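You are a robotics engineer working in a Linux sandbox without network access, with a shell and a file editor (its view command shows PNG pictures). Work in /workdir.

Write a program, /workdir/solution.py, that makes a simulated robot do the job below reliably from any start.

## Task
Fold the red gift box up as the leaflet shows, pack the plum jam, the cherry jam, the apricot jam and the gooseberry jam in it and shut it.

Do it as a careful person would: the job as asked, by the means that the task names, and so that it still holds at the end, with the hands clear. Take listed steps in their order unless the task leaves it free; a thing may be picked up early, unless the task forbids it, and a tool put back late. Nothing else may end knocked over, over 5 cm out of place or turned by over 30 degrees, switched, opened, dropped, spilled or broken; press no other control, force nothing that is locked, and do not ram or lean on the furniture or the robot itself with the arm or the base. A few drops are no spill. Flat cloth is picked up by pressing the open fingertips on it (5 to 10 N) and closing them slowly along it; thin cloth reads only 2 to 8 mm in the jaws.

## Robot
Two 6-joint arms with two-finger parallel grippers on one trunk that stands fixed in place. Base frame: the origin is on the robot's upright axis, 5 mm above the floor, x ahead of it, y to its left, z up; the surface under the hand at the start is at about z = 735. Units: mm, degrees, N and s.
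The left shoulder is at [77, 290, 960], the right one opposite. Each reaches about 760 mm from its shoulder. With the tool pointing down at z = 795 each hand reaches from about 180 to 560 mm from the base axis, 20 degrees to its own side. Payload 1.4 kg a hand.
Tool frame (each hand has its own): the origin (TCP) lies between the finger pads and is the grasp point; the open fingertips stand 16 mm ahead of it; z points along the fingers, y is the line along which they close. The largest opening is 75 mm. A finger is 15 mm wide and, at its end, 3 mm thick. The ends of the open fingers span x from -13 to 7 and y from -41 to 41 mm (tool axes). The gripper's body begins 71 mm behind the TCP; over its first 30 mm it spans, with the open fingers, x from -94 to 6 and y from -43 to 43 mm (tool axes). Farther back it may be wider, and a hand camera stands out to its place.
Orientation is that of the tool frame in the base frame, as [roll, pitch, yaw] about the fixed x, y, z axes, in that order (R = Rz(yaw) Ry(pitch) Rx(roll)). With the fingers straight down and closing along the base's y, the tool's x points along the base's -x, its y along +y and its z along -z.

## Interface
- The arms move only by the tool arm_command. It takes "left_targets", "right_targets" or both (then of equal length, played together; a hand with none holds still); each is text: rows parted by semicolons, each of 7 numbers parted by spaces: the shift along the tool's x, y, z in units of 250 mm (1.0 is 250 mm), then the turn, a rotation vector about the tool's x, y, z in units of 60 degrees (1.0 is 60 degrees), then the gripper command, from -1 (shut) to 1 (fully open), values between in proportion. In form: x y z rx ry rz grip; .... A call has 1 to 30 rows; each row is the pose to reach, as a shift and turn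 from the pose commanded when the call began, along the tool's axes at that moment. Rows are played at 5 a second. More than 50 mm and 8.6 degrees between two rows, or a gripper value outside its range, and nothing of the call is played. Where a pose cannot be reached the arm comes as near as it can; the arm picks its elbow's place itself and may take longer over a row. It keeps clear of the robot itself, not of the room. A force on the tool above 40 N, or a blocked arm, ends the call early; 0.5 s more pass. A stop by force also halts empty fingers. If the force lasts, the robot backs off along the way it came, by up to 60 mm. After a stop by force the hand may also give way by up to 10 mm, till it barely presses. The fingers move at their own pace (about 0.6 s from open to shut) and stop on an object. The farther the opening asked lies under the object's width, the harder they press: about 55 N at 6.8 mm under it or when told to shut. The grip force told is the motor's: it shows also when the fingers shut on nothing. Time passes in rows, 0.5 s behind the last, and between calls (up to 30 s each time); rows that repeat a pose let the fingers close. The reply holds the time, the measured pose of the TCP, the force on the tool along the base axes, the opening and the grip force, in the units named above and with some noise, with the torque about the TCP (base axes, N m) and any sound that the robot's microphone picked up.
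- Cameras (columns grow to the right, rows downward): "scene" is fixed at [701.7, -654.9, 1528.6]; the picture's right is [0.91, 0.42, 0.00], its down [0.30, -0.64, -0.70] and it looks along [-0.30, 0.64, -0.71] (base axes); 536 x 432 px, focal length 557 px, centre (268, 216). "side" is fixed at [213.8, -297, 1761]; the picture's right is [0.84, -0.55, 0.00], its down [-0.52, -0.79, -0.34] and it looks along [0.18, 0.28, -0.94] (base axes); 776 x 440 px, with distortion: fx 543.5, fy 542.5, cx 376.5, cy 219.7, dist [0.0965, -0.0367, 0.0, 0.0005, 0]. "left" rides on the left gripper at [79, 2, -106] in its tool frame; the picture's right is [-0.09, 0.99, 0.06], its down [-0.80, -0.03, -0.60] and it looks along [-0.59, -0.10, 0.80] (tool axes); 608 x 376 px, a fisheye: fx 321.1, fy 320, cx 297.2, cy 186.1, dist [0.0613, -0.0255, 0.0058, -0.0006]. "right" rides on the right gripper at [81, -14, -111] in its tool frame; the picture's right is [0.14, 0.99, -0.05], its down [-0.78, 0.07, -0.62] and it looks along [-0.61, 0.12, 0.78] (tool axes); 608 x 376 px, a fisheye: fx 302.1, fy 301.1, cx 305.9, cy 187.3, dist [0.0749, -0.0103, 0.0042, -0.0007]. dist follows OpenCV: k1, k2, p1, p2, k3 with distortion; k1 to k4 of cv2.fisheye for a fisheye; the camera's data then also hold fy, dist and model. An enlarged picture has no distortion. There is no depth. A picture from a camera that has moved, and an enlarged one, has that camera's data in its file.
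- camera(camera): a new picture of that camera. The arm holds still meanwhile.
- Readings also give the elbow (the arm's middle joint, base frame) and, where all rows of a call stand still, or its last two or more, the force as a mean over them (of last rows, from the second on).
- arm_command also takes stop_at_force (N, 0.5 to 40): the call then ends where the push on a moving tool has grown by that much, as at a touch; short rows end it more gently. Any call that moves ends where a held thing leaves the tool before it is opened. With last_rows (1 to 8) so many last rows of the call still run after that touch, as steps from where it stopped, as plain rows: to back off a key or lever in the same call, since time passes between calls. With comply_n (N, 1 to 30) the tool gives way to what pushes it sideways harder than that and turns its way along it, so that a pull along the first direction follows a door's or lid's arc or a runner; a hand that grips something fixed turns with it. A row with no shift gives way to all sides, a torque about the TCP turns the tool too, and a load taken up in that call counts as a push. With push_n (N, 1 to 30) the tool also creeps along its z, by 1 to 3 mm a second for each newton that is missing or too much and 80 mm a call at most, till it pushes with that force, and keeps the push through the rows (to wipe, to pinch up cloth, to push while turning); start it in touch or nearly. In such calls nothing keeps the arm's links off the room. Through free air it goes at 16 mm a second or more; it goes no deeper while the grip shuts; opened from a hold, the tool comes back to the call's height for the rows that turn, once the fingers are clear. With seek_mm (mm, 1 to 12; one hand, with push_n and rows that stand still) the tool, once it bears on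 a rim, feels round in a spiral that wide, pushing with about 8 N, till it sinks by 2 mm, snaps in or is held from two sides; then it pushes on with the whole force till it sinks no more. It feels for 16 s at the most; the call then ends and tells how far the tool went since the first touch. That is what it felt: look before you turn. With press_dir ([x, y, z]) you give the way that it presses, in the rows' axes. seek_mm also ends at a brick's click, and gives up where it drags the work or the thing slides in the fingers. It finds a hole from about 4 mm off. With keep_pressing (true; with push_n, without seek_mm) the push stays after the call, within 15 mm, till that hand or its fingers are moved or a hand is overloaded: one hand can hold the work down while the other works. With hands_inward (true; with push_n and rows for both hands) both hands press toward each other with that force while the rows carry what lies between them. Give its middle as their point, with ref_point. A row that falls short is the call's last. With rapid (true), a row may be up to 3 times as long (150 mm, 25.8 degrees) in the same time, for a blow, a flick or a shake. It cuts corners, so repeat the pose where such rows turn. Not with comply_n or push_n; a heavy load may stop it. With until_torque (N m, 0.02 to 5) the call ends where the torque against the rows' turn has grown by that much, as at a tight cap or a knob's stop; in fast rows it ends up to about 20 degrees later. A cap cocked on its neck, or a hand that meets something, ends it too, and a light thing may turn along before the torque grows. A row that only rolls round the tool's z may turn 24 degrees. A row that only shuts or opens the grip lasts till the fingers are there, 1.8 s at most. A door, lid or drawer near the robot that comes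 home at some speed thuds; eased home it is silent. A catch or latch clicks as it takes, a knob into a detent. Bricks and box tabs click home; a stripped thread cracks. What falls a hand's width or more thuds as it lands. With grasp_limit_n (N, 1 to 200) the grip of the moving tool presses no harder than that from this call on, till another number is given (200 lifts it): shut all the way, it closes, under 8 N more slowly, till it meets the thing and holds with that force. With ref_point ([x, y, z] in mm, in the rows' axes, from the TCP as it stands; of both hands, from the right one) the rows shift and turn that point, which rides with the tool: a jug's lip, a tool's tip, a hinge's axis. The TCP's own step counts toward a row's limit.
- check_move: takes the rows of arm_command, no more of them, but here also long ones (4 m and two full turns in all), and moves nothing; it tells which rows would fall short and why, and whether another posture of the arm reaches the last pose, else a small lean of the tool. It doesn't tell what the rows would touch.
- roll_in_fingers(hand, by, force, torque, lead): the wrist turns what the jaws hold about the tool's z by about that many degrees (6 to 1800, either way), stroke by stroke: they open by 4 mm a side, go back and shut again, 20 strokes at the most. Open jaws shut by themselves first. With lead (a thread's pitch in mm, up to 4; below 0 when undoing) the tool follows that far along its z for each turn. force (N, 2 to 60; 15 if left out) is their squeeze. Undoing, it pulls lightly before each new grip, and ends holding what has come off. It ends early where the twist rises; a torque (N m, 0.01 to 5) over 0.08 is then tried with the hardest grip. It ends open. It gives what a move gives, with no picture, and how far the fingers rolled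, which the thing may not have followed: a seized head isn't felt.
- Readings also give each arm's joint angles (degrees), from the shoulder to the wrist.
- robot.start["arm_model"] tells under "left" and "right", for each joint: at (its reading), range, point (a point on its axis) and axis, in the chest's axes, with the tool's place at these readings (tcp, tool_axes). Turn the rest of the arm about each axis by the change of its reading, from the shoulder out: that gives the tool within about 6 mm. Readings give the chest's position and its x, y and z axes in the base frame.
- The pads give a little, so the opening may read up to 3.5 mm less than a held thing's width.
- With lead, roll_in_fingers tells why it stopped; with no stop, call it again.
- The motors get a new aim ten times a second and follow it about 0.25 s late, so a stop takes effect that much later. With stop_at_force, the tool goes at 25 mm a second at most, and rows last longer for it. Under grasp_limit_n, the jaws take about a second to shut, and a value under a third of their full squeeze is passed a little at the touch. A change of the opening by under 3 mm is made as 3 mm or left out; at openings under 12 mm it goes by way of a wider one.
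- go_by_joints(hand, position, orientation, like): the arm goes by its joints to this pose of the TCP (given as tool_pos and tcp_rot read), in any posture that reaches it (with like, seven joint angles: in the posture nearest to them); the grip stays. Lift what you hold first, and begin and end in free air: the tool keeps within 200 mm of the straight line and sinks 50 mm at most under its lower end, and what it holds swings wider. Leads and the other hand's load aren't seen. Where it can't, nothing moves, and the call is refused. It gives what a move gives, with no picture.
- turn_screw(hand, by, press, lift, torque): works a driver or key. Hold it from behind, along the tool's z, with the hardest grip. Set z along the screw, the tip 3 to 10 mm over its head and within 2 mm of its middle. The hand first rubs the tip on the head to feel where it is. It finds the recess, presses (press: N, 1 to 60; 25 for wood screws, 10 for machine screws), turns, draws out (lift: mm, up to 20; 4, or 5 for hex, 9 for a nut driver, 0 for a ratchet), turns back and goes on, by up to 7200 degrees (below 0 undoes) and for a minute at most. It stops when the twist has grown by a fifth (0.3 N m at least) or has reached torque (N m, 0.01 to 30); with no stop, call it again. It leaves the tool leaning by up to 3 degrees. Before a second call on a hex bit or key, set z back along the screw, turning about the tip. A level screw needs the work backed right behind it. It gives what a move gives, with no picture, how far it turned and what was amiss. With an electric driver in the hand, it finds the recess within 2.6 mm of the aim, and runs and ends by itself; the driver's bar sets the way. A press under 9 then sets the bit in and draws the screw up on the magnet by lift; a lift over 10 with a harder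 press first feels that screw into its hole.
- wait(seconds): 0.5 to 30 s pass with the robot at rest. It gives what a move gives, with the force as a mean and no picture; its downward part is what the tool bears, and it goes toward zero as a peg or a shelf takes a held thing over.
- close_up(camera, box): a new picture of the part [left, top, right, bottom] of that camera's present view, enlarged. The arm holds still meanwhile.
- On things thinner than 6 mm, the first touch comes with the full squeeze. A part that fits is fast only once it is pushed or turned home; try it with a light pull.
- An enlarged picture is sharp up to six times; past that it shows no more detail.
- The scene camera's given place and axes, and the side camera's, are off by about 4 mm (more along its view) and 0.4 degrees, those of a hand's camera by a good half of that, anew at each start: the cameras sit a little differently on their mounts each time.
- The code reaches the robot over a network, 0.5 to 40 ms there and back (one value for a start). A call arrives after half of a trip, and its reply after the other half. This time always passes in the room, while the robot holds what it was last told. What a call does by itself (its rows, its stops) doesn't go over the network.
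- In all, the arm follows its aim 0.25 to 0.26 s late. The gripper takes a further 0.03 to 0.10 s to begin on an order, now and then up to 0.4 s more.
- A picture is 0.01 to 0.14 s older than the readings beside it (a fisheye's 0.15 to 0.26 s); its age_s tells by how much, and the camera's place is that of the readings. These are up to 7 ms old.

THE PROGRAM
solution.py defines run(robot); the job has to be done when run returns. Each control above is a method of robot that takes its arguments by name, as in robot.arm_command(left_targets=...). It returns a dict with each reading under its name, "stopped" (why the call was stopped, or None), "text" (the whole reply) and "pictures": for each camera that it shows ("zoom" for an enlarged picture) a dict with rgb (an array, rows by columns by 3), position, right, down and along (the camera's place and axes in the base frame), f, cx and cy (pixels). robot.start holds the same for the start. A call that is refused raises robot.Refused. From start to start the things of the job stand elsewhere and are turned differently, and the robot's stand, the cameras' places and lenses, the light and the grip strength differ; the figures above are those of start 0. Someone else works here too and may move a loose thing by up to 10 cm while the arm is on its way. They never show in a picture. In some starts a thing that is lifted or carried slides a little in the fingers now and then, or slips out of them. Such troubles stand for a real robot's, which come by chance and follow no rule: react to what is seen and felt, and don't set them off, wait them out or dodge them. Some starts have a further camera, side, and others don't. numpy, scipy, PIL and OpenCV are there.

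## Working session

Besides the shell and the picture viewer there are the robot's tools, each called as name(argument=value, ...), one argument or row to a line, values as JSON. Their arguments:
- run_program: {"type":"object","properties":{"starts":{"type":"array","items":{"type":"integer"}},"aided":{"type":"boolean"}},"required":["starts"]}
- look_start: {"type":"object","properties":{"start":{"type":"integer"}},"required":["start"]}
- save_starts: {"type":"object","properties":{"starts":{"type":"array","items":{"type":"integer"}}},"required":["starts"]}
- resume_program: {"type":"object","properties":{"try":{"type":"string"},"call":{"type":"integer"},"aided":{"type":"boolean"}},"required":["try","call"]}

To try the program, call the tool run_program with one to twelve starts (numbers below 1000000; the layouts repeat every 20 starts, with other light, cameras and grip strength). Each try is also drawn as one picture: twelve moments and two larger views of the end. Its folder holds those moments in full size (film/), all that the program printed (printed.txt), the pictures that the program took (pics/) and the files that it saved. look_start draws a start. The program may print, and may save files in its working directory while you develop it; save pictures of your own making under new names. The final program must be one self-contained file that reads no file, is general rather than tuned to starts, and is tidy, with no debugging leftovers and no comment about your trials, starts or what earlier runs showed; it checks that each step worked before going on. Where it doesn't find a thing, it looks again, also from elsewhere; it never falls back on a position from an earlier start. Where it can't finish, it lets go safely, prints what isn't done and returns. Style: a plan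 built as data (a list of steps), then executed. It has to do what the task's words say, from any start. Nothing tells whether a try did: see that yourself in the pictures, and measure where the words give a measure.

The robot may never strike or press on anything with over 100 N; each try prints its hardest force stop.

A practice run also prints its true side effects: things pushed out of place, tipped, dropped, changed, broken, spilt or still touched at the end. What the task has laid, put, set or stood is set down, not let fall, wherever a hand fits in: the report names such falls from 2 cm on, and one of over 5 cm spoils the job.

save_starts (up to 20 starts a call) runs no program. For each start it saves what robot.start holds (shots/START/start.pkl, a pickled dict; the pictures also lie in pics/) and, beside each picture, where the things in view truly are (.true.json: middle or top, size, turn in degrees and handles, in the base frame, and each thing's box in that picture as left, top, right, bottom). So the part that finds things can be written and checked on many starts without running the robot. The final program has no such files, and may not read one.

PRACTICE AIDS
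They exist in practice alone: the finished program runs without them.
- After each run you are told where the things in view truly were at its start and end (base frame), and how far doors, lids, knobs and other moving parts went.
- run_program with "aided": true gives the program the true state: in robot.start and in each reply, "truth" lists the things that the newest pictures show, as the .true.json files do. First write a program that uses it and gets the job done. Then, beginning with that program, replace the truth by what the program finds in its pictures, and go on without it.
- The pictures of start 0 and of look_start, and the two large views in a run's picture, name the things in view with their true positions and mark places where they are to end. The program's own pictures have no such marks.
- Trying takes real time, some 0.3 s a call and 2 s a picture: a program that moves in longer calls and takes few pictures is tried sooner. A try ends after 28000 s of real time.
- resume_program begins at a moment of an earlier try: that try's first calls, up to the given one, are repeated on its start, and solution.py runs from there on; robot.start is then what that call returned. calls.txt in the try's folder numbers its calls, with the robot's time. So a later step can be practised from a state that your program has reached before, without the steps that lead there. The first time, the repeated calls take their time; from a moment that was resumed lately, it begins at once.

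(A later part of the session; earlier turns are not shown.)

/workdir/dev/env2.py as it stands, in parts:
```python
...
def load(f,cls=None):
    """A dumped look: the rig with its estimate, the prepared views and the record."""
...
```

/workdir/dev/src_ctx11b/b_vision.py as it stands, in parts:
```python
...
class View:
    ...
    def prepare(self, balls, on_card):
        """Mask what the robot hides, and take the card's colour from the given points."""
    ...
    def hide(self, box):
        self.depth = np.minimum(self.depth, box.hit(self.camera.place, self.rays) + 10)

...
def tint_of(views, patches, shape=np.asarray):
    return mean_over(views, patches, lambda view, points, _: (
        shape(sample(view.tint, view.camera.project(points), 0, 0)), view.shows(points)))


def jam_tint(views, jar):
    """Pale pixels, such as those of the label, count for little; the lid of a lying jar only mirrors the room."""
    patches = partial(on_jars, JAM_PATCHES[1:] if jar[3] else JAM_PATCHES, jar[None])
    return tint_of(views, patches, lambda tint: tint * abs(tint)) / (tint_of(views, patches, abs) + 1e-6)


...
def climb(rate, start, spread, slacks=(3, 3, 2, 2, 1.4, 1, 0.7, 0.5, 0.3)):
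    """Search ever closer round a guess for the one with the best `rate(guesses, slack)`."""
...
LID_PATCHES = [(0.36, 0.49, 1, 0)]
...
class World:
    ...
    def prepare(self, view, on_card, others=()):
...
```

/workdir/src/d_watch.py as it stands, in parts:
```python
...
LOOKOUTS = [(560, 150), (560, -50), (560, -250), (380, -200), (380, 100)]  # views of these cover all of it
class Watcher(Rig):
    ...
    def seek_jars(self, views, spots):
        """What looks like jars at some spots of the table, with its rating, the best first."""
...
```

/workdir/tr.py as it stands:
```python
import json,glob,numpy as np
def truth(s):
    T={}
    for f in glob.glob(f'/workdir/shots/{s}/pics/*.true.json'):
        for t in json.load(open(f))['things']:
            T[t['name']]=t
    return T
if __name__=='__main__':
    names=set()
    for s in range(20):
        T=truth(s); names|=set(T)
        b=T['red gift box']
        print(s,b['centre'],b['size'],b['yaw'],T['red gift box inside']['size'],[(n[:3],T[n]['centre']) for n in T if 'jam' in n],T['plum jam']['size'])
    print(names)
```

```bash
cd /workdir && cat src/b_vision.py
```

```text
# ---------------------------------------------------------------- seeing

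def sample(image, pixels, outside=np.nan, order=1):
    return map_coordinates(image, [pixels[..., 1], pixels[..., 0]], order=order, cval=outside)


class View:
    """One picture, with how much each pixel looks like card and what the robot hides in it."""

    COARSE = 4

    def __init__(self, source, picture, joints, gaps):
        self.source, self.picture, self.joints, self.gaps = source, picture, dict(joints), dict(gaps)
        self.rgb = cv2.GaussianBlur(picture["rgb"].astype(np.float32), (0, 0), 0.7)
        red, green = self.rgb[..., 0], self.rgb[..., 1]
        self.redness = (red - green) / np.clip(1.6 * (red + green - 48), 30, red + green + 8)  # shadows look pale
        self.camera = Camera(picture)
        self.rays = self.depth = self.card = self.ballot = self.scale = self.own_hand = None
        self.play, self.spread = np.zeros(6), {}

    def prepare(self, balls, on_card):
        """Mask what the robot hides, and take the card's colour from the given points."""
        camera = self.camera
        grid = np.stack(np.meshgrid(*(np.arange(0, n + self.COARSE, self.COARSE) for n in camera.size)), -1)
        rays = self.rays = camera.rays(grid)
        to_balls = balls[:, :3] - camera.place
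        along = rays @ to_balls.T
        hit = (norm(to_balls) ** 2 - along**2 < (balls[:, 3] + 7) ** 2) & (along > 0)
        depth = np.where(hit, along - balls[:, 3], 1e4).min(-1)
        walls = (SHELF + [[-4], [4]] - camera.place) / (rays[..., None, :] + 1e-9)
        enter, leave = walls.min(-2).max(-1), walls.max(-2).min(-1)
        depth = np.where((enter < leave) & (enter > 0), np.minimum(enter, depth), depth).astype(np.float32)
        for hull in self.own_hand:
            cv2.fillConvexPoly(depth, cv2.convexHull(np.round(hull / self.COARSE).astype(np.int32)), 0)
        self.depth = cv2.erode(depth, np.ones((5, 5), np.uint8))
        seen = sample(self.redness, camera.project(on_card))[self.shows(on_card)]
        level = np.median(seen[seen > 0.16]) if np.sum(seen > 0.16) > 10 else 0.3
        self.card = self.redness / level
        distance = np.median(norm(on_card - camera.place))
        self.scale = camera.focal[0] / distance
        clear = (self.depth > distance).repeat(self.COARSE, 0).repeat(self.COARSE, 1)
        self.ballot = np.clip(4 * self.card - 2.4, -1, 1) * clear[:camera.size[1], :camera.size[0]]

    def hide(self, box):
        self.depth = np.minimum(self.depth, box.hit(self.camera.place, self.rays) + 10)

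    def shows(self, points, pixels=None):
        pixels = self.camera.project(points) if pixels is None else pixels
        inside = np.all((pixels > 3) & (pixels < self.camera.size - 4), -1)
        return inside & (sample(self.depth, pixels / self.COARSE, 0, 0) > norm(points - self.camera.place))

    def votes(self, points):
        """1 where the picture shows card at a point, -1 where it shows none, 0 where it can't tell."""
        pixels = self.camera.project(points)
        return sample(self.ballot, pixels, 0) * self.shows(points, pixels)

    def rim(self, points, outward, normal):
        """Rim points moved onto the face that is seen, their pixels, and the outward way there."""
        facing = np.sum((self.camera.place - points) * normal, -1, keepdims=True)
        points = points + HALF_CARD * np.sign(facing) * normal
        pixels = self.camera.project(points)
        way = unit(self.camera.project(points + np.cross(normal, outward)) - pixels)[..., ::-1] * [1, -1]
        way *= np.sign(np.sum((self.camera.project(points + outward) - pixels) * way, -1, keepdims=True))
        return points, pixels, way

    def silhouette(self, box, names=PANELS):
        """A mask of the faces that some panels turn to the camera."""
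        mask = np.zeros(self.card.shape, np.uint8)
        for name in names:
            axes, origin = box.frames[name]
            face = HALF_CARD * np.sign((self.camera.place - origin) @ axes[:, 2])
            pixels = self.camera.project(box.on(name, RIMS[name][0] + face * Z))
            cv2.fillPoly(mask, [np.round(np.clip(pixels, -3000, 3000) * 4).astype(np.int32)], 1, shift=2)
        return mask

    def cover(self, mask):
        """By how many square centimetres the card under a mask outweighs all else there."""
        return cv2.mean(self.ballot, mask)[0] * cv2.countNonZero(mask) / (10 * self.scale) ** 2

    @cached_property
    def cuts(self):
        """Thin pale lines on the red, as where a cut edge shows in front of other card."""
        lines = cv2.morphologyEx(np.clip(self.card, 0, 1.2), cv2.MORPH_BLACKHAT, np.ones((7, 7)))
        return cv2.GaussianBlur(np.clip(5 * lines - 0.3, 0, 2), (0, 0), 1)

    def rim_support(self, box, names, slack):
        """How far the edges of some panels that ought to show do so."""
        points, outward, normal = box.rims(names)
        sight = points - self.camera.place
        values, shown = self.edginess(points, np.cross(normal, outward), slack)
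        values += np.maximum(-np.sum(unit(sight) * outward, 1), 0) * sample(self.cuts, self.camera.project(points), 0)
        return np.sum((values - 0.25)[shown & (box.hit(self.camera.place, unit(sight)) > norm(sight) - 4)])

    def outline_matches(self, box, names, reach):
        """For the model's outline: panel, point, outward way and pixels to the edge in the picture."""
        panel = np.concatenate([[name] * len(RIMS[name][0]) for name in names])
        points, pixels, way = self.rim(*box.rims(names))
        scale = self.camera.focal[0] / norm(points - self.camera.place)
        mask = self.silhouette(box)
        keep = self.shows(points, pixels)
        for step in (1.5 + 0.2 * scale, 2 + 3 * scale, 5 + 5 * scale):
            keep &= sample(mask, pixels + step[:, None] * way, 1, 0) == 0
        panel, points, pixels, way, scale = (a[keep] for a in (panel, points, pixels, way, scale))
        span = np.ceil(max(2.5, reach * np.median(np.r_[scale, 1]))) + 4
        steps = np.arange(-span, span + 0.1, 0.5)
        line = pixels[:, None] + steps[:, None] * way[:, None]
        card = sample(self.card, line)
        colour = sample(self.rgb[..., 0] - self.rgb[..., 1], line)
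        drop = np.nan_to_num(colour[:, 6:-10] - colour[:, 10:-6])
        inner, outer = card[:, :-16], card[:, 16:]
        strength = np.where((inner > 0.65) & (outer < 0.6) & (inner - outer > 0.4), drop, 0)
        strength *= sample(self.depth, line[:, 8:-8] / self.COARSE, 0, 0) > norm(points - self.camera.place)[:, None]
        best = np.clip(np.argmax(strength / (1 + (steps[8:-8] / span) ** 2), 1), 1, drop.shape[1] - 2)
        before, peak, after = (drop[np.arange(len(best)), best + k] for k in (-1, 0, 1))
        shift = np.clip((after - before) / (4 * np.maximum(2 * peak - before - after, 1e-3)), -0.5, 0.5)
        found = strength[np.arange(len(best)), best] > 4
        return panel, points, way, np.where(found, steps[8:-8][best] + shift, np.nan), scale

    @cached_property
    def edges(self):
        """For eight directions, how sharp an edge runs that way through each pixel."""
        shade = np.log(self.rgb + 12)
        across, down = (cv2.Sobel(shade, -1, k, 1 - k) / 8 for k in (1, 0))
        slopes = np.array([norm(cosd(a) * down - sind(a) * across) for a in np.arange(8) * 22.5], np.float32)
        edges = np.maximum(slopes - np.roll(slopes, 4, 0), 0) / (cv2.dilate(slopes.max(0), np.ones((3, 3))) + 0.035)
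        return np.uint8(255 * edges)

    def edginess(self, points, along, slack):
        """How well lines through the points match edges within `slack` mm, and which of the points show."""
        pixels = self.camera.project(points)
        size = 2 * round(slack * self.scale) + 1
        if size not in self.spread:
            self.spread[size] = np.array([cv2.blur(cv2.dilate(edges, np.ones((size, size))), (size, size))
                                          for edges in self.edges])
        way = self.camera.project(points + along) - pixels
        direction = np.round(atan2d(way[..., 1], way[..., 0]) / 22.5).astype(int) % 8
        column, row = np.moveaxis(np.clip(np.round(pixels), 0, self.camera.size - 1).astype(int), -1, 0)
        return self.spread[size][direction, row, column] / 255, self.shows(points, pixels)

    @cached_property
    def tint(self):
        """Each pixel's hue and saturation, as the angle and the length of a complex number."""
        hsv = cv2.cvtColor(self.rgb + 4, cv2.COLOR_RGB2HSV)
        return hsv[..., 1] * np.exp(1j * np.radians(hsv[..., 0]))


def mean_over(views, shapes, measure):
    """The mean of `measure(view, points, lines)` on shapes, whose points, lines and weights are `shapes(eye)`."""
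    total, weight = 0, 0
    for view in views:
        points, along, weights = shapes(view.camera.place)
        values, shown = measure(view, points, along)
        total, weight = total + np.sum(values * weights * shown, -1), weight + np.sum(weights * shown, -1)
    return total / (weight + 0.2 * points.shape[-2])


def support(views, outline, slack):
    return mean_over(views, outline, partial(View.edginess, slack=slack))


def tint_of(views, patches, shape=np.asarray):
    return mean_over(views, patches, lambda view, points, _: (
        shape(sample(view.tint, view.camera.project(points), 0, 0)), view.shows(points)))


def jam_tint(views, jar):
    """Pale pixels, such as those of the label, count for little; the lid of a lying jar only mirrors the room."""
    patches = partial(on_jars, JAM_PATCHES[1:] if jar[3] else JAM_PATCHES, jar[None])
    return tint_of(views, patches, lambda tint: tint * abs(tint)) / (tint_of(views, patches, abs) + 1e-6)


def in_batches(rate, guesses, *more):
    return np.concatenate([rate(batch, *more) for batch in np.array_split(guesses, len(guesses) // 1000 + 1)])


def climb(rate, start, spread, slacks=(3, 3, 2, 2, 1.4, 1, 0.7, 0.5, 0.3)):
    """Search ever closer round a guess for the one with the best `rate(guesses, slack)`."""
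    chance = np.random.default_rng(0)
    for slack in slacks:
        guesses = start + np.r_[[0 * start], chance.normal(size=(150, len(start)))] * spread * slack / slacks[0]
        ratings = rate(guesses, slack)
        start = guesses[ratings.argmax()]
    return ratings.max(), start


# Rings round a jar: height and radius as shares of its size, weight, and the end from which all of the ring shows.
JAR_EDGES = [(0.48, 0.495, 1, 1), (0.5, 0.42, 1, 2), (0.245, 0.48, 1, 0), (-0.5, 0.42, 0.7, -1)]
JAM_PATCHES = [(0.5, 0.3, 4, 2), (0.08, 0.46, 1, 0), (-0.1, 0.46, 1, 0), (-0.5, 0.25, 0.5, -2)]
LID_PATCHES = [(0.36, 0.49, 1, 0)]


def on_jars(rings, jars, eye):
    """A jar is given by its middle, the tilt and the heading of its axis, its width and its height."""
    centre, (tilt, heading, width, height) = jars[:, None, :3], jars.T[3:, :, None, None]
    axis = cosd(tilt) * Z + sind(tilt) * (cosd(heading) * X + sind(heading) * Y)
    sight = unit(eye - centre)
    side, facing = unit(np.cross(axis, sight)), np.sum(axis * sight, -1)
    angles = np.arange(-165, 180, 30)
    radial = cosd(angles)[:, None] * np.cross(side, axis) + sind(angles)[:, None] * side
    near = (abs(angles) < (90 if rings is JAR_EDGES else 60)) & (abs(facing) < 0.93)
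    parts = [(centre + up * height * axis + out * width * radial, np.cross(axis, radial),
              weight * ((end * facing > 0.2) | near & (abs(end) < 2))) for up, out, weight, end in rings]
    if rings is JAR_EDGES:
        parts += [(centre + up * height * axis + sign * out * width * side, axis, 1.5 * np.sqrt(1.001 - facing**2))
                  for up, out in ((-0.3, 0.45), (-0.1, 0.46), (0.1, 0.47), (0.36, 0.49)) for sign in (1, -1)]
    return [np.concatenate(part, 1) for part in zip(*parts)]


def board_outline(boards, eye=None):
    """A board is given by the middle of its top, its yaw, its length and its width."""
    centre, (yaw, length, width) = boards[:, None, :3], boards.T[3:, :, None, None]
    along = cosd(yaw) * X + sind(yaw) * Y
    across = np.cross(Z, along)
    flat, outward = rim_points(Panel(None, NONE, X, mirrored([(160, -32), (160, 32)])), 10)
    points = centre + flat[:, :1] / 320 * length * along + flat[:, 1:2] / 64 * width * across
    return points, outward[:, :1] * across - outward[:, 1:2] * along, 1


ROUGH_TABLE_HEIGHT = 740.0  # where the search for the table top begins
COVER = 2  # the weight of a square centimetre of card against a point on an edge
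SWING = {"front": 100, "inner": 190, "back": 100, "lid": 105}
SEARCHES = [("front", "inner"), ("back", "lid"), *((name,) for name in HINGES[5:])]


class World:
    """A Gaussian estimate of the box and of the errors of the arms and the cameras."""

    SPREAD = {
        "box": [20, 20, 8, 6],
        "hinges": [0.05] * len(HINGES),
        "scene": [4, 4, 7, 0.4, 0.4, 0.4],
        "side": [4, 4, 7, 0.4, 0.4, 0.4],
        **{hand: [1.5, 1.5, 2, 0.25, 0.25, 0.25] for hand in HANDS},
        **{hand + " joints": [0.3, 0.3, 0.3, 2.5, 2.5, 2.5] for hand in HANDS},
        **{hand + " foot": [15, 15, 15, 0.6, 0.6, 0.3] for hand in HANDS},
    }
    PLAY = 0.13
    SAG = np.array([0, 0, 0, 0.33, 0.33, 0.33])  # degrees per N m that the motors don't see

    def __init__(self, arms):
        self.arms = arms
        ends = np.cumsum([len(spread) for spread in self.SPREAD.values()])
        self.slot = {name: np.arange(end - len(self.SPREAD[name]), end) for name, end in zip(self.SPREAD, ends)}
        self.slot.update(zip(HINGES, self.slot["hinges"]))
        self.mean = np.zeros(ends[-1])
        self.mean[2] = ROUGH_TABLE_HEIGHT
        info = np.diag(np.concatenate(list(self.SPREAD.values())) ** -2.0)
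        for hand in HANDS:  # an arm's errors nearly cancel at the fingers
            frames = self.frames(hand, np.zeros(6))
            moves = self.arm_moves(hand, frames)
            shifts = (moves[:, :3] + np.cross(moves[:, 3:], frames.tcp)) / 4
            info += shifts @ shifts.T
        self.cov = np.linalg.inv(info)

    def __getitem__(self, name):
        return self.mean[self.slot[name]]

    @property
    def box(self):
        return Box(self.mean[:3], self.mean[3], zip(HINGES, self["hinges"]))

    @contextmanager
    def supposing(self, pose):
        """Plan as if the box stood elsewhere."""
        real = self.mean
        self.mean = np.r_[pose[:2], real[2], pose[2], real[4:]]
        try:
            yield self.box
        finally:
            self.mean = real

    def forget(self, index, value, spread):
        self.cov[index, :] = self.cov[:, index] = 0
        self.cov[index, index] = spread**2
        self.mean[index] = value

    def expect(self, **angles):
        self.mean[[self.slot[name] for name in angles]] = list(angles.values())

    def loosen(self, shift, bend):
        """Keep what is known of the robot; the box may have been shifted and bent by about so much."""
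        spread = np.full(len(self.mean), 0.01)
        spread[[0, 1, 3]], spread[self.slot["hinges"]] = (shift, shift, shift / 3), bend
        spread[[self.slot[name] for name in HINGES if name.endswith(("ear", "wing"))]] = 0.01  # rarely in the outline
        self.cov = np.diag(spread**2)
        for name in SQUARED if self.box.locked else ():
            self.forget(self.slot[name], 89.5, 0.01)

    def joint_error(self, hand, q):
        return self[hand + " joints"] + self.SAG * self.arms[hand].weight_torque(q)

    def frames(self, hand, q):
        """Where an arm truly is when its joints read so."""
        arm, (shift, tilt) = self.arms[hand], self[hand + " foot"].reshape(2, 3)
        tcp, tool, axes, points, wrist = arm.forward(q + self.joint_error(hand, q))
        tilt = turn(tilt, 1)
        shift = shift + arm.foot - tilt @ arm.foot
        return Frames(tilt @ tcp + shift, tilt @ tool, axes @ tilt.T, points @ tilt.T + shift, tilt @ wrist)

    def joints_for(self, hand, tcp, tool):
        arm, (shift, tilt) = self.arms[hand], self[hand + " foot"].reshape(2, 3)
        back = turn(tilt, -1)
        q = arm.inverse(back @ (tcp - shift - arm.foot) + arm.foot, back @ tool)
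        return q - self.joint_error(hand, q)

    def arm_moves(self, hand, frames):
        """How each unknown would move a hand."""
        moves = np.zeros((len(self.mean), 6))
        moves[self.slot[hand + " joints"]] = [twist(*line) for line in zip(frames.axes, frames.points)]
        moves[self.slot[hand + " foot"]] = free_moves(np.eye(3), frames.points[0])
        return moves

    def place_camera(self, view):
        """Put the view's camera where it truly is; return how each unknown would move it."""
        camera = view.camera = Camera(view.picture)
        moves, joints = np.zeros((len(self.mean), 6)), np.zeros((6, 6))
        if view.source in HANDS:
            q = view.joints[view.source]
            read, true = self.arms[view.source].forward(q), self.frames(view.source, q + view.play)
            change = true.tool @ read.tool.T
            camera.place, camera.axes = true.tcp + change @ (camera.place - read.tcp), change @ camera.axes
            moves = self.arm_moves(view.source, true)
            joints = moves[self.slot[view.source + " joints"]]
        mount = self[view.source]
        camera.place = camera.place + camera.axes @ mount[:3]
        camera.axes = camera.axes @ turn(mount[3:], 1)
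        moves[self.slot[view.source]] = free_moves(camera.axes, camera.place)
        return moves, joints

    def prepare(self, view, on_card, others=()):
        balls, view.own_hand = [MAST, *others], []
        for hand, arm in self.arms.items():
            q, gap = view.joints[hand], view.gaps[hand]
            if hand != view.source:
                balls.append(arm_balls(self.frames(hand, q), gap))
                continue
            frames, finger = arm.forward(q), FINGER_HULL + [0, gap / 2, 0]
            rail = np.array([[x, y, z] for x, z in ((7, -56), (7, -120)) for y in (-55, -25, 0, 25, 55)])
            view.own_hand = [Camera(view.picture).project(hull @ frames.tool.T + frames.tcp)
                             for hull in (finger, finger * [1, -1, 1], rail)]
        self.place_camera(view)
        view.prepare(np.vstack(balls), on_card)

    def locate(self, views, centre, reach, yaws, names=PANELS):
        """Search the table for the place where the box covers most of the red in the views."""
        cell, storey = 5, 12
        shape = Box(NONE, 0, self.box.angles).cloud(names)[::2]
        count = round(reach / cell)
        half = count + int(norm(shape[:, :2]).max() / cell) + 2
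        grid = cell * np.stack(np.meshgrid(*[np.arange(-half, half + 1)] * 2, [0], indexing="ij"), -1)[:, :, 0]
        levels = np.round(shape[:, 2] / storey).astype(int)
        votes = {level: sum(view.votes(grid + [*centre[:2], self.mean[2] + storey * level]) for view in views)
                 for level in set(levels)}
        best = []
        for yaw in yaws:
            cells = np.round(shape @ turn(Z, yaw).T / cell).astype(int) + half - count
            score = sum(votes[level][i:i + 2 * count + 1, j:j + 2 * count + 1]
                        for (i, j, _), level in zip(cells, levels))
            shift = cell * (np.array(np.unravel_index(score.argmax(), score.shape)) - count)
            best.append((score.max() / len(shape), *(centre[:2] + shift), wrap(yaw)))
        score, *pose = max(best)
        for index, value, spread in zip((0, 1, 3), pose, (15, 15, 5)):
            self.forget(index, value, spread)
        return score

    def fit(self, views, names=PANELS, reaches=(16, 10, 6, 3, 2, 2), start=None):
        """Fit the estimate to the card's outline; return the share of the outline that was found."""
        size = len(self.mean)
        prior = np.r_[self.mean, np.zeros(6 * len(views))]
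        prior_info = np.diag(np.r_[np.zeros(size), np.full(6 * len(views), self.PLAY**-2)])
        prior_info[:size, :size] = np.linalg.inv(self.cov)
        state = np.concatenate([self.mean if start is None else start] + [view.play for view in views])
        self.mean = state[:size]
        for k, view in enumerate(views):
            view.play = state[size + 6 * k:size + 6 * k + 6]
        for reach in reaches:
            info, pull, box, close = prior_info.copy(), prior_info @ (prior - state), self.box, []
            for k, view in enumerate(views):
                moves = np.zeros((len(state), 6))
                moves[:size], moves[size + 6 * k:size + 6 * k + 6] = (-m for m in self.place_camera(view))
                moves[:3, :3], moves[3] = np.eye(3), twist(Z, box.place)
                moves[self.slot["hinges"]] = [twist(*box.hinge(name)) for name in HINGES]
                panel, points, way, miss, scale = view.outline_matches(box, names, reach)
                close += list(abs(miss) < np.maximum(1.5, 2 * scale))
                here = view.camera.project(points)
                slope = np.stack([np.sum((view.camera.project(points + e) - here) * way, 1) for e in (X, Y, Z)], 1)
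                rows = np.c_[slope, np.cross(points, slope)] @ moves.T
                for name in HINGES:
                    rows[:, self.slot[name]] *= np.isin(panel, borne_by([name])[0])
                noise = np.hypot(0.5, scale * max(0.4, reach / 4))
                weight = np.nan_to_num(1 / (1 + (miss / noise) ** 2) / (2 * np.hypot(0.4, scale * reach / 6)) ** 2)
                info += rows.T @ (rows * weight[:, None])
                pull += rows.T @ np.nan_to_num(miss * weight)
            state += np.linalg.solve(info, pull)
        self.cov = np.linalg.inv(info)[:size, :size]
        for view in views:
            self.place_camera(view)
        return np.sum(close) / max(len(close), 60)

    def search(self, views, names, step, weight):
        """Try all angles of one hinge, or of two in a row; a change costs `weight` for every ten degrees."""
        box, (moved, steady) = self.box, borne_by(names)
        taken = [view.silhouette(box, steady) for view in views]
        rated = []
        for angles in itertools.product(*(range(-12, SWING.get(name, 125), step) for name in names)):
            shape = box.bent(dict(zip(names, angles)))
            if "inner" in names:
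                shape = shape.bent(dict.fromkeys(("top", "inner"), angles[-1] / 2))
            change = sum(abs(shape.angles[name] - box.angles[name]) for name in HINGES) / 10
            cover = sum(view.cover(cv2.subtract(view.silhouette(shape, moved), mask))
                        for view, mask in zip(views, taken))
            rated.append((COVER * cover - weight * change, shape))
        best = sorted(rated, key=first)[-70:]
        _, shape = max(((rating + sum(view.rim_support(shape, moved, step / 2) for view in views), shape)
                        for rating, shape in best), key=first)
        self.expect(**shape.angles)

    def track(self, views, names):
        """Follow the box after some hinges were bent; return the share of its outline that was found."""
        self.loosen(15, 0.01)
        self.fit(views, borne_by(names)[1], (25, 16, 10, 6, 3))
        for group in SEARCHES:
            if set(group) & set(names):
                self.search(views, group, 2 if len(group) == 1 else 6, 0.2)
                self.loosen(2, 4)
                self.fit(views, reaches=(8, 4, 2))
        self.loosen(2, 4)
        return self.fit(views, reaches=(4, 3, 2))
```

```bash
cd /workdir && cat src/e_work.py; cat dev/harness.py; cat dev/x23.py; cat dev/an75.py
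```

```text
# ---------------------------------------------------------------- finding room

WORK = np.array([361, -15, -6.0])  # the pose of the box at which both arms have the most room
LEEWAY = np.array([15, 45, 7.0])
AMPLE = 6.0

# `hand` goes through `aims` and leaves through `back`, while the other hand, if any, rests at `hold`.
Way = namedtuple("Way", "hand aims back hold style", defaults=((), None, None))


def pins(box, hand, spots, press, gap=0):
    """Aims that press the fingertips on flat card; a shut hand may lean over its side."""
    home = Y if hand == "left" else -Y
    spins = (0,) if gap else (90, -90, 45, -45, 0)
    for (u, v), lean, yaw, spin in itertools.product(spots, (25, 10), (0, 30, -30, 60, -60), spins):
        back = turn(Z, yaw) @ box.axes @ home
        tool = leaning(back, lean) @ turn(Z, spin) @ closing(np.cross(Z, back))
        yield Aim(box.at(u, v, HALF_CARD + 1), tool, gap, 0, -press * Z)


def dragging(hand, grip, steps):
    aims = [grip.carried(steps[0], step) for step in steps]
    pulls = [end.but(force=grip.force + 0.4 * norm(grip.force) * unit(end.point - start.point))
             for start, end in zip(aims, aims[1:])]
    return Way(hand, [grip, *pulls], [pulls[-1].shifted(60 * Z)], style=steps[-1].pose)


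class Worker(Watcher):
    """The robot, finding room to work on the box and holding it still."""

    holding = None

    def room_alone(self, hand, aims, spare=PANELS):
        return self.room(hand, aims, self.parked(other(hand)), spare)

    def choose(self, ways, holds=None, spare=(), ample=AMPLE):
        """The first way with ample room, or else the roomiest, and its room.

        The arm keeps off the panels to `spare`; `holds` gives the other hand's choices.
        """
        most, best, rests = 0, None, {}
        for way in ways:
            aims, mate = [*way.aims, *way.back], other(way.hand)
            alone = self.room_alone(way.hand, aims[::-1], spare)
            if alone <= most:
                continue
            if holds and mate not in rests:
                rests[mate] = [(self.room_alone(mate, [hold.but(point=hold.point + 5 * Z), hold.shifted(60 * Z)]), hold)
                               for hold in holds(self.world.box, mate)]
            for room, hold in rests.get(mate, [(alone, None)]):
                if hold and room > most:
                    room = min(room, alone, self.room(way.hand, aims[::-1], hold))
                if room > most:
                    most, best = room, way._replace(hold=hold)
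                if most > ample:
                    return most, best
        return most, best

    def clearance(self, box):
        """How far the box stays from the other things and from tipping off the table."""
        return min(cdist(box.cloud(), self.obstacles(())).min(initial=99) - 14, box.place[0] - self.table_edge - 70)

    def poses(self):
        """Where the box stands or can be slid to, the best first, and the room to ask for there."""
        box = self.world.box
        grid = WORK + list(itertools.product(range(-56, 33, 8), range(-80, 161, 40), range(-12, 13, 6)))
        now = min(0, self.clearance(box))
        rated = [(norm((box.pose - WORK) / LEEWAY) - 2 - now / 10, box.pose, 0)]
        rated += [(norm((pose - WORK) / LEEWAY) - min(0, clear) / 3, pose, AMPLE)
                  for pose in grid if (clear := self.clearance(box.moved(pose))) > -7]
        for _, pose, wanted in sorted(rated, key=first):
            if all(self.clearance(box.moved(step)) > now - 7 for step in np.linspace(pose, box.pose, 5)):
                yield pose, wanted

    def arrange(self, plan):
        """Get the way from `plan(box)`, after sliding the box to where there is room for it."""
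        if self.lost:
            self.look(*HINGES)
        for _ in range(8):
            found = []
            for pose, wanted in self.poses():
                with self.world.supposing(pose) as box:
                    room, way = plan(box)
                if room > 0 == wanted:
                    return way
                found.append((room, pose))
                if room > wanted:
                    break
            room, pose = max(found, key=first)
            if room <= 0:
                raise NoRoom("the arms have no room for it")
            self.slide(pose)
            self.look()
        raise Trouble("the box doesn't slide where it should")

    def sliding_ways(self, box, pose):
        """Two fingertips drag flat card; a locked front wall is gripped."""
        steps = [box.moved(step) for step in np.linspace(box.pose, pose, 4)]
        for hand in HANDS:
            grips = [Aim(box.at(u, 73, 28), leaning(-box.axes[:, 0], tilt) @ closing(box.axes[:, 1]))
                     for tilt in (10, 0, 20) for u in (0, 30)]
            for grip in grips if box.locked else pins(box, hand, [(0, -30), (0, 20), (0, -180)], 14, 70):
                if self.room_alone(hand, [grip.but(gap=max(grip.gap, 40))]) > 0:
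                    yield dragging(hand, grip, steps)

    def swivelling_way(self, box, pose):
        """One hand pins the floor; the other draws one flat end round by its far edge."""
        swing = np.clip(pose[2] - box.yaw, -25, 25)
        steps = [box.moved(box.pose + step * Z) for step in np.linspace(0, swing + 6 * np.sign(swing), 6)]
        if (box.locked or abs(swing) < (3 if norm((pose - box.pose)[:2]) < 20 else 12)
                or min(map(self.clearance, steps[:-1])) < min(0, self.clearance(box)) - 7):
            return None
        hand, spot = ("left", (100, 165)) if swing > 0 else ("right", (142, -215))
        if swing > 0 and box.angles["front"] > 10:
            return None
        grips = (grip.but(point=grip.point - 3 * Z) for grip in pins(box, hand, [spot], 7))
        return self.choose((dragging(hand, grip, steps) for grip in grips),
                           lambda box, hand: pins(box, hand, [(0, 0)], 9), PANELS)[1]

    def slide(self, pose):
        """Turn the box toward a pose, or slide it as far there as one hand can."""
        box = self.world.box
        ways = (self.choose(self.sliding_ways(box, box.pose + share * (pose - box.pose)))[1] for share in (1, 0.6, 0.3))
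        way = self.swivelling_way(box, pose) or next(filter(None, ways), None)
        if not way:
            raise NoRoom("no hand can slide the box")
        if way.hold:
            self.pin(other(way.hand), way.hold)
        wide = 40 if box.locked else way.aims[0].gap
        self.trace(f"slide {pose}")
        self.pin(way.hand, way.aims[0].but(gap=wide))
        self.move(way.hand, way.aims[0], rest=3)
        self.follow(way.hand, way.aims[1:], stride=10)
        self.move(way.hand, way.aims[-1].but(gap=wide, force=way.aims[0].force), rest=2)
        self.world.mean[[0, 1, 3]] = way.style
        self.let_go()

    def pin(self, hand, aim):
        self.holding = hand
        self.travel(hand, aim.shifted(70 * Z), grasp_limit_n=200)
        self.move(hand, aim.shifted(6 * Z), rest=0)
        self.move(hand, aim.shifted(NONE), aim, stride=4, rest=0)

    def let_go(self):
        """Draw the hands off the card and park them; one that holds the box down goes last."""
        for hand in sorted(HANDS, key=lambda hand: hand == self.holding):
            state = self.hands[hand]
            if not state.known:
                self.regain(hand)
                with suppress(Trouble):
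                    self.move(hand, state.aim.but(gap=min(state.aim.gap + 25, OPEN)), rest=2, grasp_limit_n=200)
            aim = state.aim.shifted(3 * Z)
            if state.aim.force.any() or self.air(hand, [self.solve(hand, aim)], aim.gap) < 0:
                exits = [[aim.backed(back), aim.backed(back).shifted((70 - back / 2) * Z)] for back in (50, 25, 0)]
                with suppress(Trouble):
                    self.move(hand, aim, *max(exits, key=lambda aims: min(self.room(hand, aims), 0)), rest=0)
            self.park(hand)

    def begin(self, ways, holds=None, spare=()):
        """Choose among `ways(box)`, hold the box down and go to the first aim."""
        way = self.arrange(lambda box: self.choose(ways(box), holds, spare))
        if way.hold:
            self.pin(other(way.hand), way.hold)
        self.travel(way.hand, way.aims[0], grasp_limit_n=200)
        return way

    def follow(self, hand, aims, stride=8):
        for aim in aims:
            self.move(hand, aim, stride=stride, rest=0)
            self.trace("", hand)

    def stroke(self, ways, holds, dwell, stride=8):
        """Bend the card, let the crease settle for `dwell` seconds, and ease it back."""
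        way = self.begin(ways, holds)
        self.follow(way.hand, way.aims[1:], stride)
        self.wait(dwell)
        self.move(way.hand, *way.back, stride=10)


# ---- dev harness
import pickle,time,os
np.set_printoptions(suppress=True,precision=1,linewidth=200)
TN={'front':'front wall','top':'wall top','inner':'inner wall','back':'back wall','lid':'lid','flap':'lid flap','left wing':'left lid wing','right wing':'right lid wing'}
AB={n:(''.join(w[0] for w in n.split()).upper() if ' ' in n else n) for n in HINGES}
class Spy:
    def __init__(s,robot,n=0):
        s.r=robot; s.start=robot.start; s.Refused=robot.Refused; s.n=n; s.T={}; s.note(robot.start); s.k=0
    def note(s,r):
        now={t['name']:t for t in r.get('truth',[])}; s.T.update(now)
        if 'red gift box lid' in now and 'red gift box back wall' not in now and 'red gift box' in s.T:
            _,v,z=s.box().local(np.array(now['red gift box lid']['pivot'])); s.T['red gift box back wall']={'now':atan2d(z,-76.6-v)}
    def __getattr__(s,k):
        f=getattr(s.r,k)
        def g(**kw):
            s.n+=1; r=f(**kw); s.note(r)
            if 'out of reach' in r['text']: print([l for l in r['text'].split('\n') if 'reach' in l][0][-110:])
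            for l in r['text'].split('\n'):
                if 'sound' in l or 'click' in l or 'thud' in l: print('  ~',l[:80])
            return r
        return g
    def box(s):
        b=s.T['red gift box']
        return Box(b['centre'],wrap(b['yaw']-180),{n:s.T.get('red gift box '+TN.get(n,n),{'now':0})['now'] for n in HINGES})
def plain(o):
    if isinstance(o,Aim): return ('Aim',tuple(o))
    if isinstance(o,dict): return {k:plain(v) for k,v in o.items()}
    return o
def unplain(o):
    if isinstance(o,tuple) and len(o)==2 and isinstance(o[0],str) and o[0]=='Aim': return Aim(*o[1])
    if isinstance(o,dict): return {k:unplain(v) for k,v in o.items()}
    return o
def checkpoint(g,name):
    d={k:v for k,v in g.__dict__.items() if k not in('robot','arms','hands','world','views','last')}
    d['reading']={k:v for k,v in d['reading'].items() if k not in('pictures','truth')}
    pickle.dump(dict(n=g.robot.n,g=plain(d),hands={h:plain(v.__dict__) for h,v in g.hands.items()},mean=g.world.mean,cov=g.world.cov,T=g.robot.T),open(f'ck{g.robot.n}.pkl','wb')); print(f'[ck {g.robot.n} {name}]')
def restore(cls,robot,path):
    if not path: return cls(Spy(robot))
    d=pickle.load(open('/workdir/runs/%s/ck%d.pkl'%path,'rb')); g=cls(Spy(robot,d['n'])); d['g'].pop('obstacles',0); g.__dict__.update(unplain(d['g'])); g.robot.T={**d['T'],**g.robot.T}
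    for h in HANDS: g.hands[h].__dict__.update(unplain(d['hands'][h]))
    g.world.mean,g.world.cov=d['mean'].copy(),d['cov']; return g
def show(g,tag,h=None,end='\n'):
    s=g.robot
    if not s.T: return
    b=s.box(); old=s.__dict__.get('old',{}); tl=s.T['red gift box']['tilt']
    new={'box':'%d,%d,%d'%(b.place[0],b.place[1],b.yaw)+(' tilt%d'%tl if tl else ''),**{AB[n]:'%d'%round(v) for n,v in b.angles.items()}}; s.old=new
    t=' '.join(f'{k}={v}' for k,v in new.items() if old.get(k,'0')!=v)
    if h: a=g.where(h,g.hands[h].aim.finger); t+=' %s(%d,%d,%d g%d)'%(h[0],*b.local(a.point).round(),round(a.gap))
    print(tag,t,end=end)
def cheat(g,names=HINGES,pose=True):
    b=g.robot.box(); w=g.world
    if pose:
        for i,v in((0,b.place[0]),(1,b.place[1]),(3,b.yaw)): w.forget(i,v+g.__dict__.get('bias',np.zeros(4))[i],1)
    for n in names: w.forget(w.slot[n],b.angles[n],.5)
def shoot(g,src,around=None):
    v=g.snap(src,around); cv2.imwrite('s%02d.png'%g.robot.k,v.picture['rgb'][...,::-1]); g.robot.k+=1
def dumpviews(vs,name,**kw):
    pickle.dump(dict(views=[(v.source,v.picture,v.joints,v.gaps) for v in vs],**kw),open(name+'.pkl','wb'))
class Base(Packer):
    verbose=True
    def trace(s,tag,h=None):
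        if s.verbose: show(s,'%s:'%(round(tag) if not isinstance(tag,str) else tag),h,end='|')
    def dump(s,views,kind,**kw):
        if views: dumpviews(views,'%s%04d'%(kind,s.robot.n),mean=s.world.mean.copy(),cov=s.world.cov.copy(),T=s.robot.T,bias=s.__dict__.get('bias',np.zeros(4)),things=s.things,cargo=s.cargo,jars=s.jars,jar_size=s.jar_size,**kw)
    def real(s): return hasattr(s.robot.r,'camera')
    def survey(s):
        super().survey()
        if s.robot.T: b=s.robot.box(); s.bias=s.world.mean[:4]-np.r_[b.place,b.yaw]; print('bias',s.bias); show(s,'')
    def name_jars(s,views,spots):
        s.dump(views,'jars',spots=spots); r=super().name_jars(views,spots); T=s.robot.T
        print('jars',len(views),*['%s%s%s'%(n[0],(j[:3]-(s.bias[:3]+T[n+' jam']['centre'] if T else 0)).round().astype(int).tolist(),'L'*int(j[3]>0)+'!'*int(bool(T) and abs(j[3]-T[n+' jam']['tilt'])>20)) for n,j in r.items()]); return r
    def find_board(s,views):
        super().find_board(views); t=s.robot.T.get('jam board')
        if t: P=(s.things['board']-t['centre'])@turn(Z,t['yaw']); print('board',P.min(0)[:2],P.max(0)[:2],t['size'])
    def snap(s,*a):
        v=s.last=super().snap(*a); return v
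    def spot_jar(s,h,n):
        try: p=super().spot_jar(h,n)
        finally: s.dump([s.last],'spot',jar=n)
        if s.robot.T: print('spot',h,p-s.bias[:3]-s.robot.T[n+' jam']['centre'],end=' ')
        return p
class J(Base):
    """Looks for real; with the truth at hand, tells the error and rescues a bad look."""
    def views_of_box(s,margin=0):
        vs=s.views=super().views_of_box(margin); return vs
    def look(s,*names):
        w=s.world; before=w.mean.copy(),w.cov.copy(); shares=[]; tr=w.track
        w.track=lambda *a:(shares.append(tr(*a)),shares[-1])[1]
        try: super().look(*names)
        finally:
            del w.track; b=w.box; got=w.mean.copy(); show(s,'\nlook',end=' '); print('s',*['%.2f'%v for v in shares],end=' ')
            if s.robot.T:
                cheat(s); t=w.box; e={n:b.angles[n]-t.angles[n] for n in HINGES}; e['inner']+=e.pop('top'); p=norm((b.pose-t.pose)[:2])
                print('p%.1f/%.1f'%(p,b.yaw-t.yaw),*['%s%+d'%(AB[n],v) for n,v in e.items() if abs(v)>3.5],end=' ')
            else: print(b.pose.round(),*['%s=%d'%(AB[n],b.angles[n]) for n in names],end=' ')
            s.dump(s.views,'look',names=names,before=before,got=got)
            if s.robot.T and t.angles['lid']<85 and(p>8 or max(map(abs,e.values()))>25): print('RESCUE',end=' '); s.lost=False
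            else: w.mean=got
            print()
def steps(g,a=0,b=99):
    for k,step in list(enumerate(PLAN))[a:b]:
        t=time.process_time(); print('\n==',k,step.title); ok=carry_out(g,step); print('cpu %.0f'%(time.process_time()-t),end=' '); checkpoint(g,k)
        if not ok: print('FAILED',k,step.title); return False
    return True
import sys,traceback,contextlib
def logged(f):
    t0=time.time()
    with open('log.txt','w') as o, contextlib.redirect_stdout(o):
        try: r=f()
        except Exception: r=traceback.format_exc()[-500:]; print(traceback.format_exc())
    print(r,time.strftime('%T'),'%.0fs'%(time.time()-t0), [l for l in open('log.txt') if 'FAILED' in l])
def pick_ck(robot,*cks):
    """The checkpoint whose time matches this resumed moment."""
    if robot.start['t']<1: return None
    return min(cks,key=lambda c:abs(pickle.load(open('/workdir/runs/%s/ck%d.pkl'%c,'rb'))['g']['reading']['t']-robot.start['t']))
def run(robot):
    g=restore(J,robot,None); del g.fixed['side']; logged(lambda: steps(g))
exec(open('/workdir/dev/env2.py').read())
for W,B in ((.5,.06),(.5,0)):
  tm,fm=[],[]
  for f in sorted(glob.glob('/workdir/runs/*/cand.pk')):
    ref=JAM_TINTS.copy(); first_=True
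    for k,T,bel,C in pickle.load(open(f,'rb')):
        R=np.array([c[0] for c in C]); Jr=np.array([c[1] for c in C]); t=np.array([c[2] for c in C])
        near=cdist(Jr[:,:3],[bel.get(n,NONE) for n in JAMS])<20
        M=R[:,None]-W*abs(t[:,None]-ref)+B*near
        ok=cdist(Jr[:,:3],[T[n] for n in JAMS])<9
        for j,n in enumerate(JAMS): tm.append((round(float(M[ok[:,j],j].max()),3) if ok[:,j].any() else 0,f[14:25],k,n[0],'in'*any(c[3] for c,o in zip(C,ok[:,j]) if o)))
        for i in np.where(~ok.any(1))[0]: fm.append((round(float(M[i].max()),3),f[14:25],k,'in'*C[i][3],int(Jr[i,3])))
        A={j:i for i,j in zip(*linear_sum_assignment(-np.maximum(M,.19))) if M[i,j]>.2}
        if any(not ok[i,j] for j,i in A.items()): print('WRONG',f[14:25],k)
        if first_ and len(A)==4: first_=False; ref=np.array([t[A[j]] for j in range(4)])
  print(W,B,len(tm),sorted(tm)[:9],'\n  ',sorted(fm)[-6:])
```

```bash
cd /workdir && cat > dev/an79.py <<'E'
exec(open('/workdir/dev/env2.py').read())
fs=sorted(glob.glob('/workdir/runs/090_start1008/jars*.pkl'))
print([f[-8:-4] for f in fs])
ck=pickle.load(open('/workdir/runs/090_start1008/ck1009.pkl','rb'))['g']
print(ck['tints'], abs(ck['tints']), np.degrees(np.angle(ck['tints'])))
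for f in [f for f in fs if int(f[-8:-4])>1069][:4]:
    g,vs,d=load(f); g.jars,g.cargo,g.jar_size,g.things=d['jars'],d['cargo'],d['jar_size'],d['things']; g.tints=ck['tints']
    jar=np.r_[np.array([408,-148,760.])+d['bias'][:3],0,0,g.jar_size]
    for v in vs:
        g.world.prepare(v,np.c_[LOOKOUTS,[770]*5]); v.hide(g.world.box)
    r,j=climb(partial(g.rate_jars,vs),jar,[2.5,2.5,2.5,0,0,1.2,1.2])
    t=jam_tint(vs,j)
    print(f[-8:-4],len(vs),'rate %.3f'%r,j,'pre %.3f'%tint_of(vs, partial(on_jars, LID_PATCHES, j[None]), abs)[0],'tint %.2f %.0f'%(abs(t[0]),np.degrees(np.angle(t[0]))),'d',np.round(abs(t-g.tints),2).tolist(), 'near',cdist([j[:2]],d['spots']).min())
    for r,j in g.seek_jars(vs,d['spots']):
        t=jam_tint(vs,j); print('   %.3f'%r,j,np.round(abs(t-g.tints),2).tolist())
E
python3 dev/an79.py
```

```text
['0092', '0949', '1009', '1066', '1106', '1133', '1166', '1193', '1226', '1253', '1286', '1313', '1346', '1373', '1406', '1433', '1466', '1493', '1526', '1553']
[0.2-0.2j 0.4-0.1j 0.4+0.1j 0.1+0.3j] [0.3 0.4 0.4 0.4] [-45.9 -11.9  21.8  68.6]
1106 8 rate 0.048 [ 404.7 -148.5  761.4    0.     0.    42.1   40.1] pre 0.000 tint 0.00 0 d [0.26, 0.44, 0.4, 0.35] near 1.522989737514735
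   0.368 [640.6  84.1 766.3   0.    0.   44.   40.5] [0.39, 0.25, 0.01, 0.3]
   0.317 [ 638.4 -171.8  764.5    0.     0.    43.2   40.6] [0.52, 0.52, 0.3, 0.0]
   0.272 [312.7 -19.4 765.4   0.    0.   41.7  40. ] [0.04, 0.23, 0.36, 0.52]
   0.174 [665.5  57.4 765.1  90.  101.   38.2  40.5] [0.36, 0.54, 0.47, 0.35]
   0.154 [ 656.2 -209.6  762.2   90.    86.2   39.    39. ] [0.37, 0.55, 0.47, 0.35]
1133 9 rate 0.299 [ 406.7 -148.7  761.     0.     0.    40.4   40. ] pre 0.177 tint 0.24 -9 d [0.16, 0.21, 0.24, 0.38] near 2.1267629249383364
   0.368 [639.7  83.5 766.5   0.    0.   44.2  39.8] [0.39, 0.25, 0.0, 0.31]
   0.323 [ 637.2 -171.6  765.2    0.     0.    43.3   40.3] [0.52, 0.52, 0.31, 0.01]
   0.295 [ 406.2 -149.1  761.8    0.     0.    39.8   40.8] [0.16, 0.21, 0.24, 0.38]
   0.259 [313.8 -18.6 763.8   0.    0.   43.7  42.5] [0.05, 0.22, 0.34, 0.5]
   0.169 [ 660.3 -197.1  766.    90.   111.8   43.    40.1] [0.36, 0.49, 0.4, 0.27]
1166 7 rate 0.060 [ 401.3 -147.8  766.9    0.     0.    43.    42.6] pre 0.000 tint 0.00 0 d [0.26, 0.44, 0.4, 0.35] near 55.27819410388594
   0.379 [640.   83.1 767.    0.    0.   43.2  41. ] [0.39, 0.25, 0.01, 0.3]
   0.327 [ 637.8 -172.6  764.7    0.     0.    43.2   41.5] [0.53, 0.53, 0.31, 0.01]
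   0.273 [312.5 -20.5 764.8   0.    0.   42.2  42.1] [0.05, 0.22, 0.36, 0.52]
   0.157 [ 650.6 -203.4  762.5   90.    88.5   42.1   40.4] [0.37, 0.54, 0.46, 0.34]
1193 9 rate 0.309 [ 405.8 -148.2  760.1    0.     0.    40.4   39.5] pre 0.181 tint 0.24 -12 d [0.15, 0.2, 0.24, 0.4] near 2.0107413023136993
   0.361 [640.1  83.8 766.1   0.    0.   43.5  40.9] [0.39, 0.25, 0.0, 0.31]
   0.331 [ 636.  -172.3  764.7    0.     0.    44.    40.7] [0.53, 0.53, 0.31, 0.01]
   0.301 [ 406.1 -147.3  760.5    0.     0.    41.3   41.7] [0.15, 0.21, 0.24, 0.39]
   0.281 [313.5 -20.4 762.2   0.    0.   42.9  42. ] [0.06, 0.21, 0.34, 0.49]
   0.173 [ 662.3 -193.8  766.7   90.   111.9   41.7   39.9] [0.39, 0.49, 0.37, 0.21]
```

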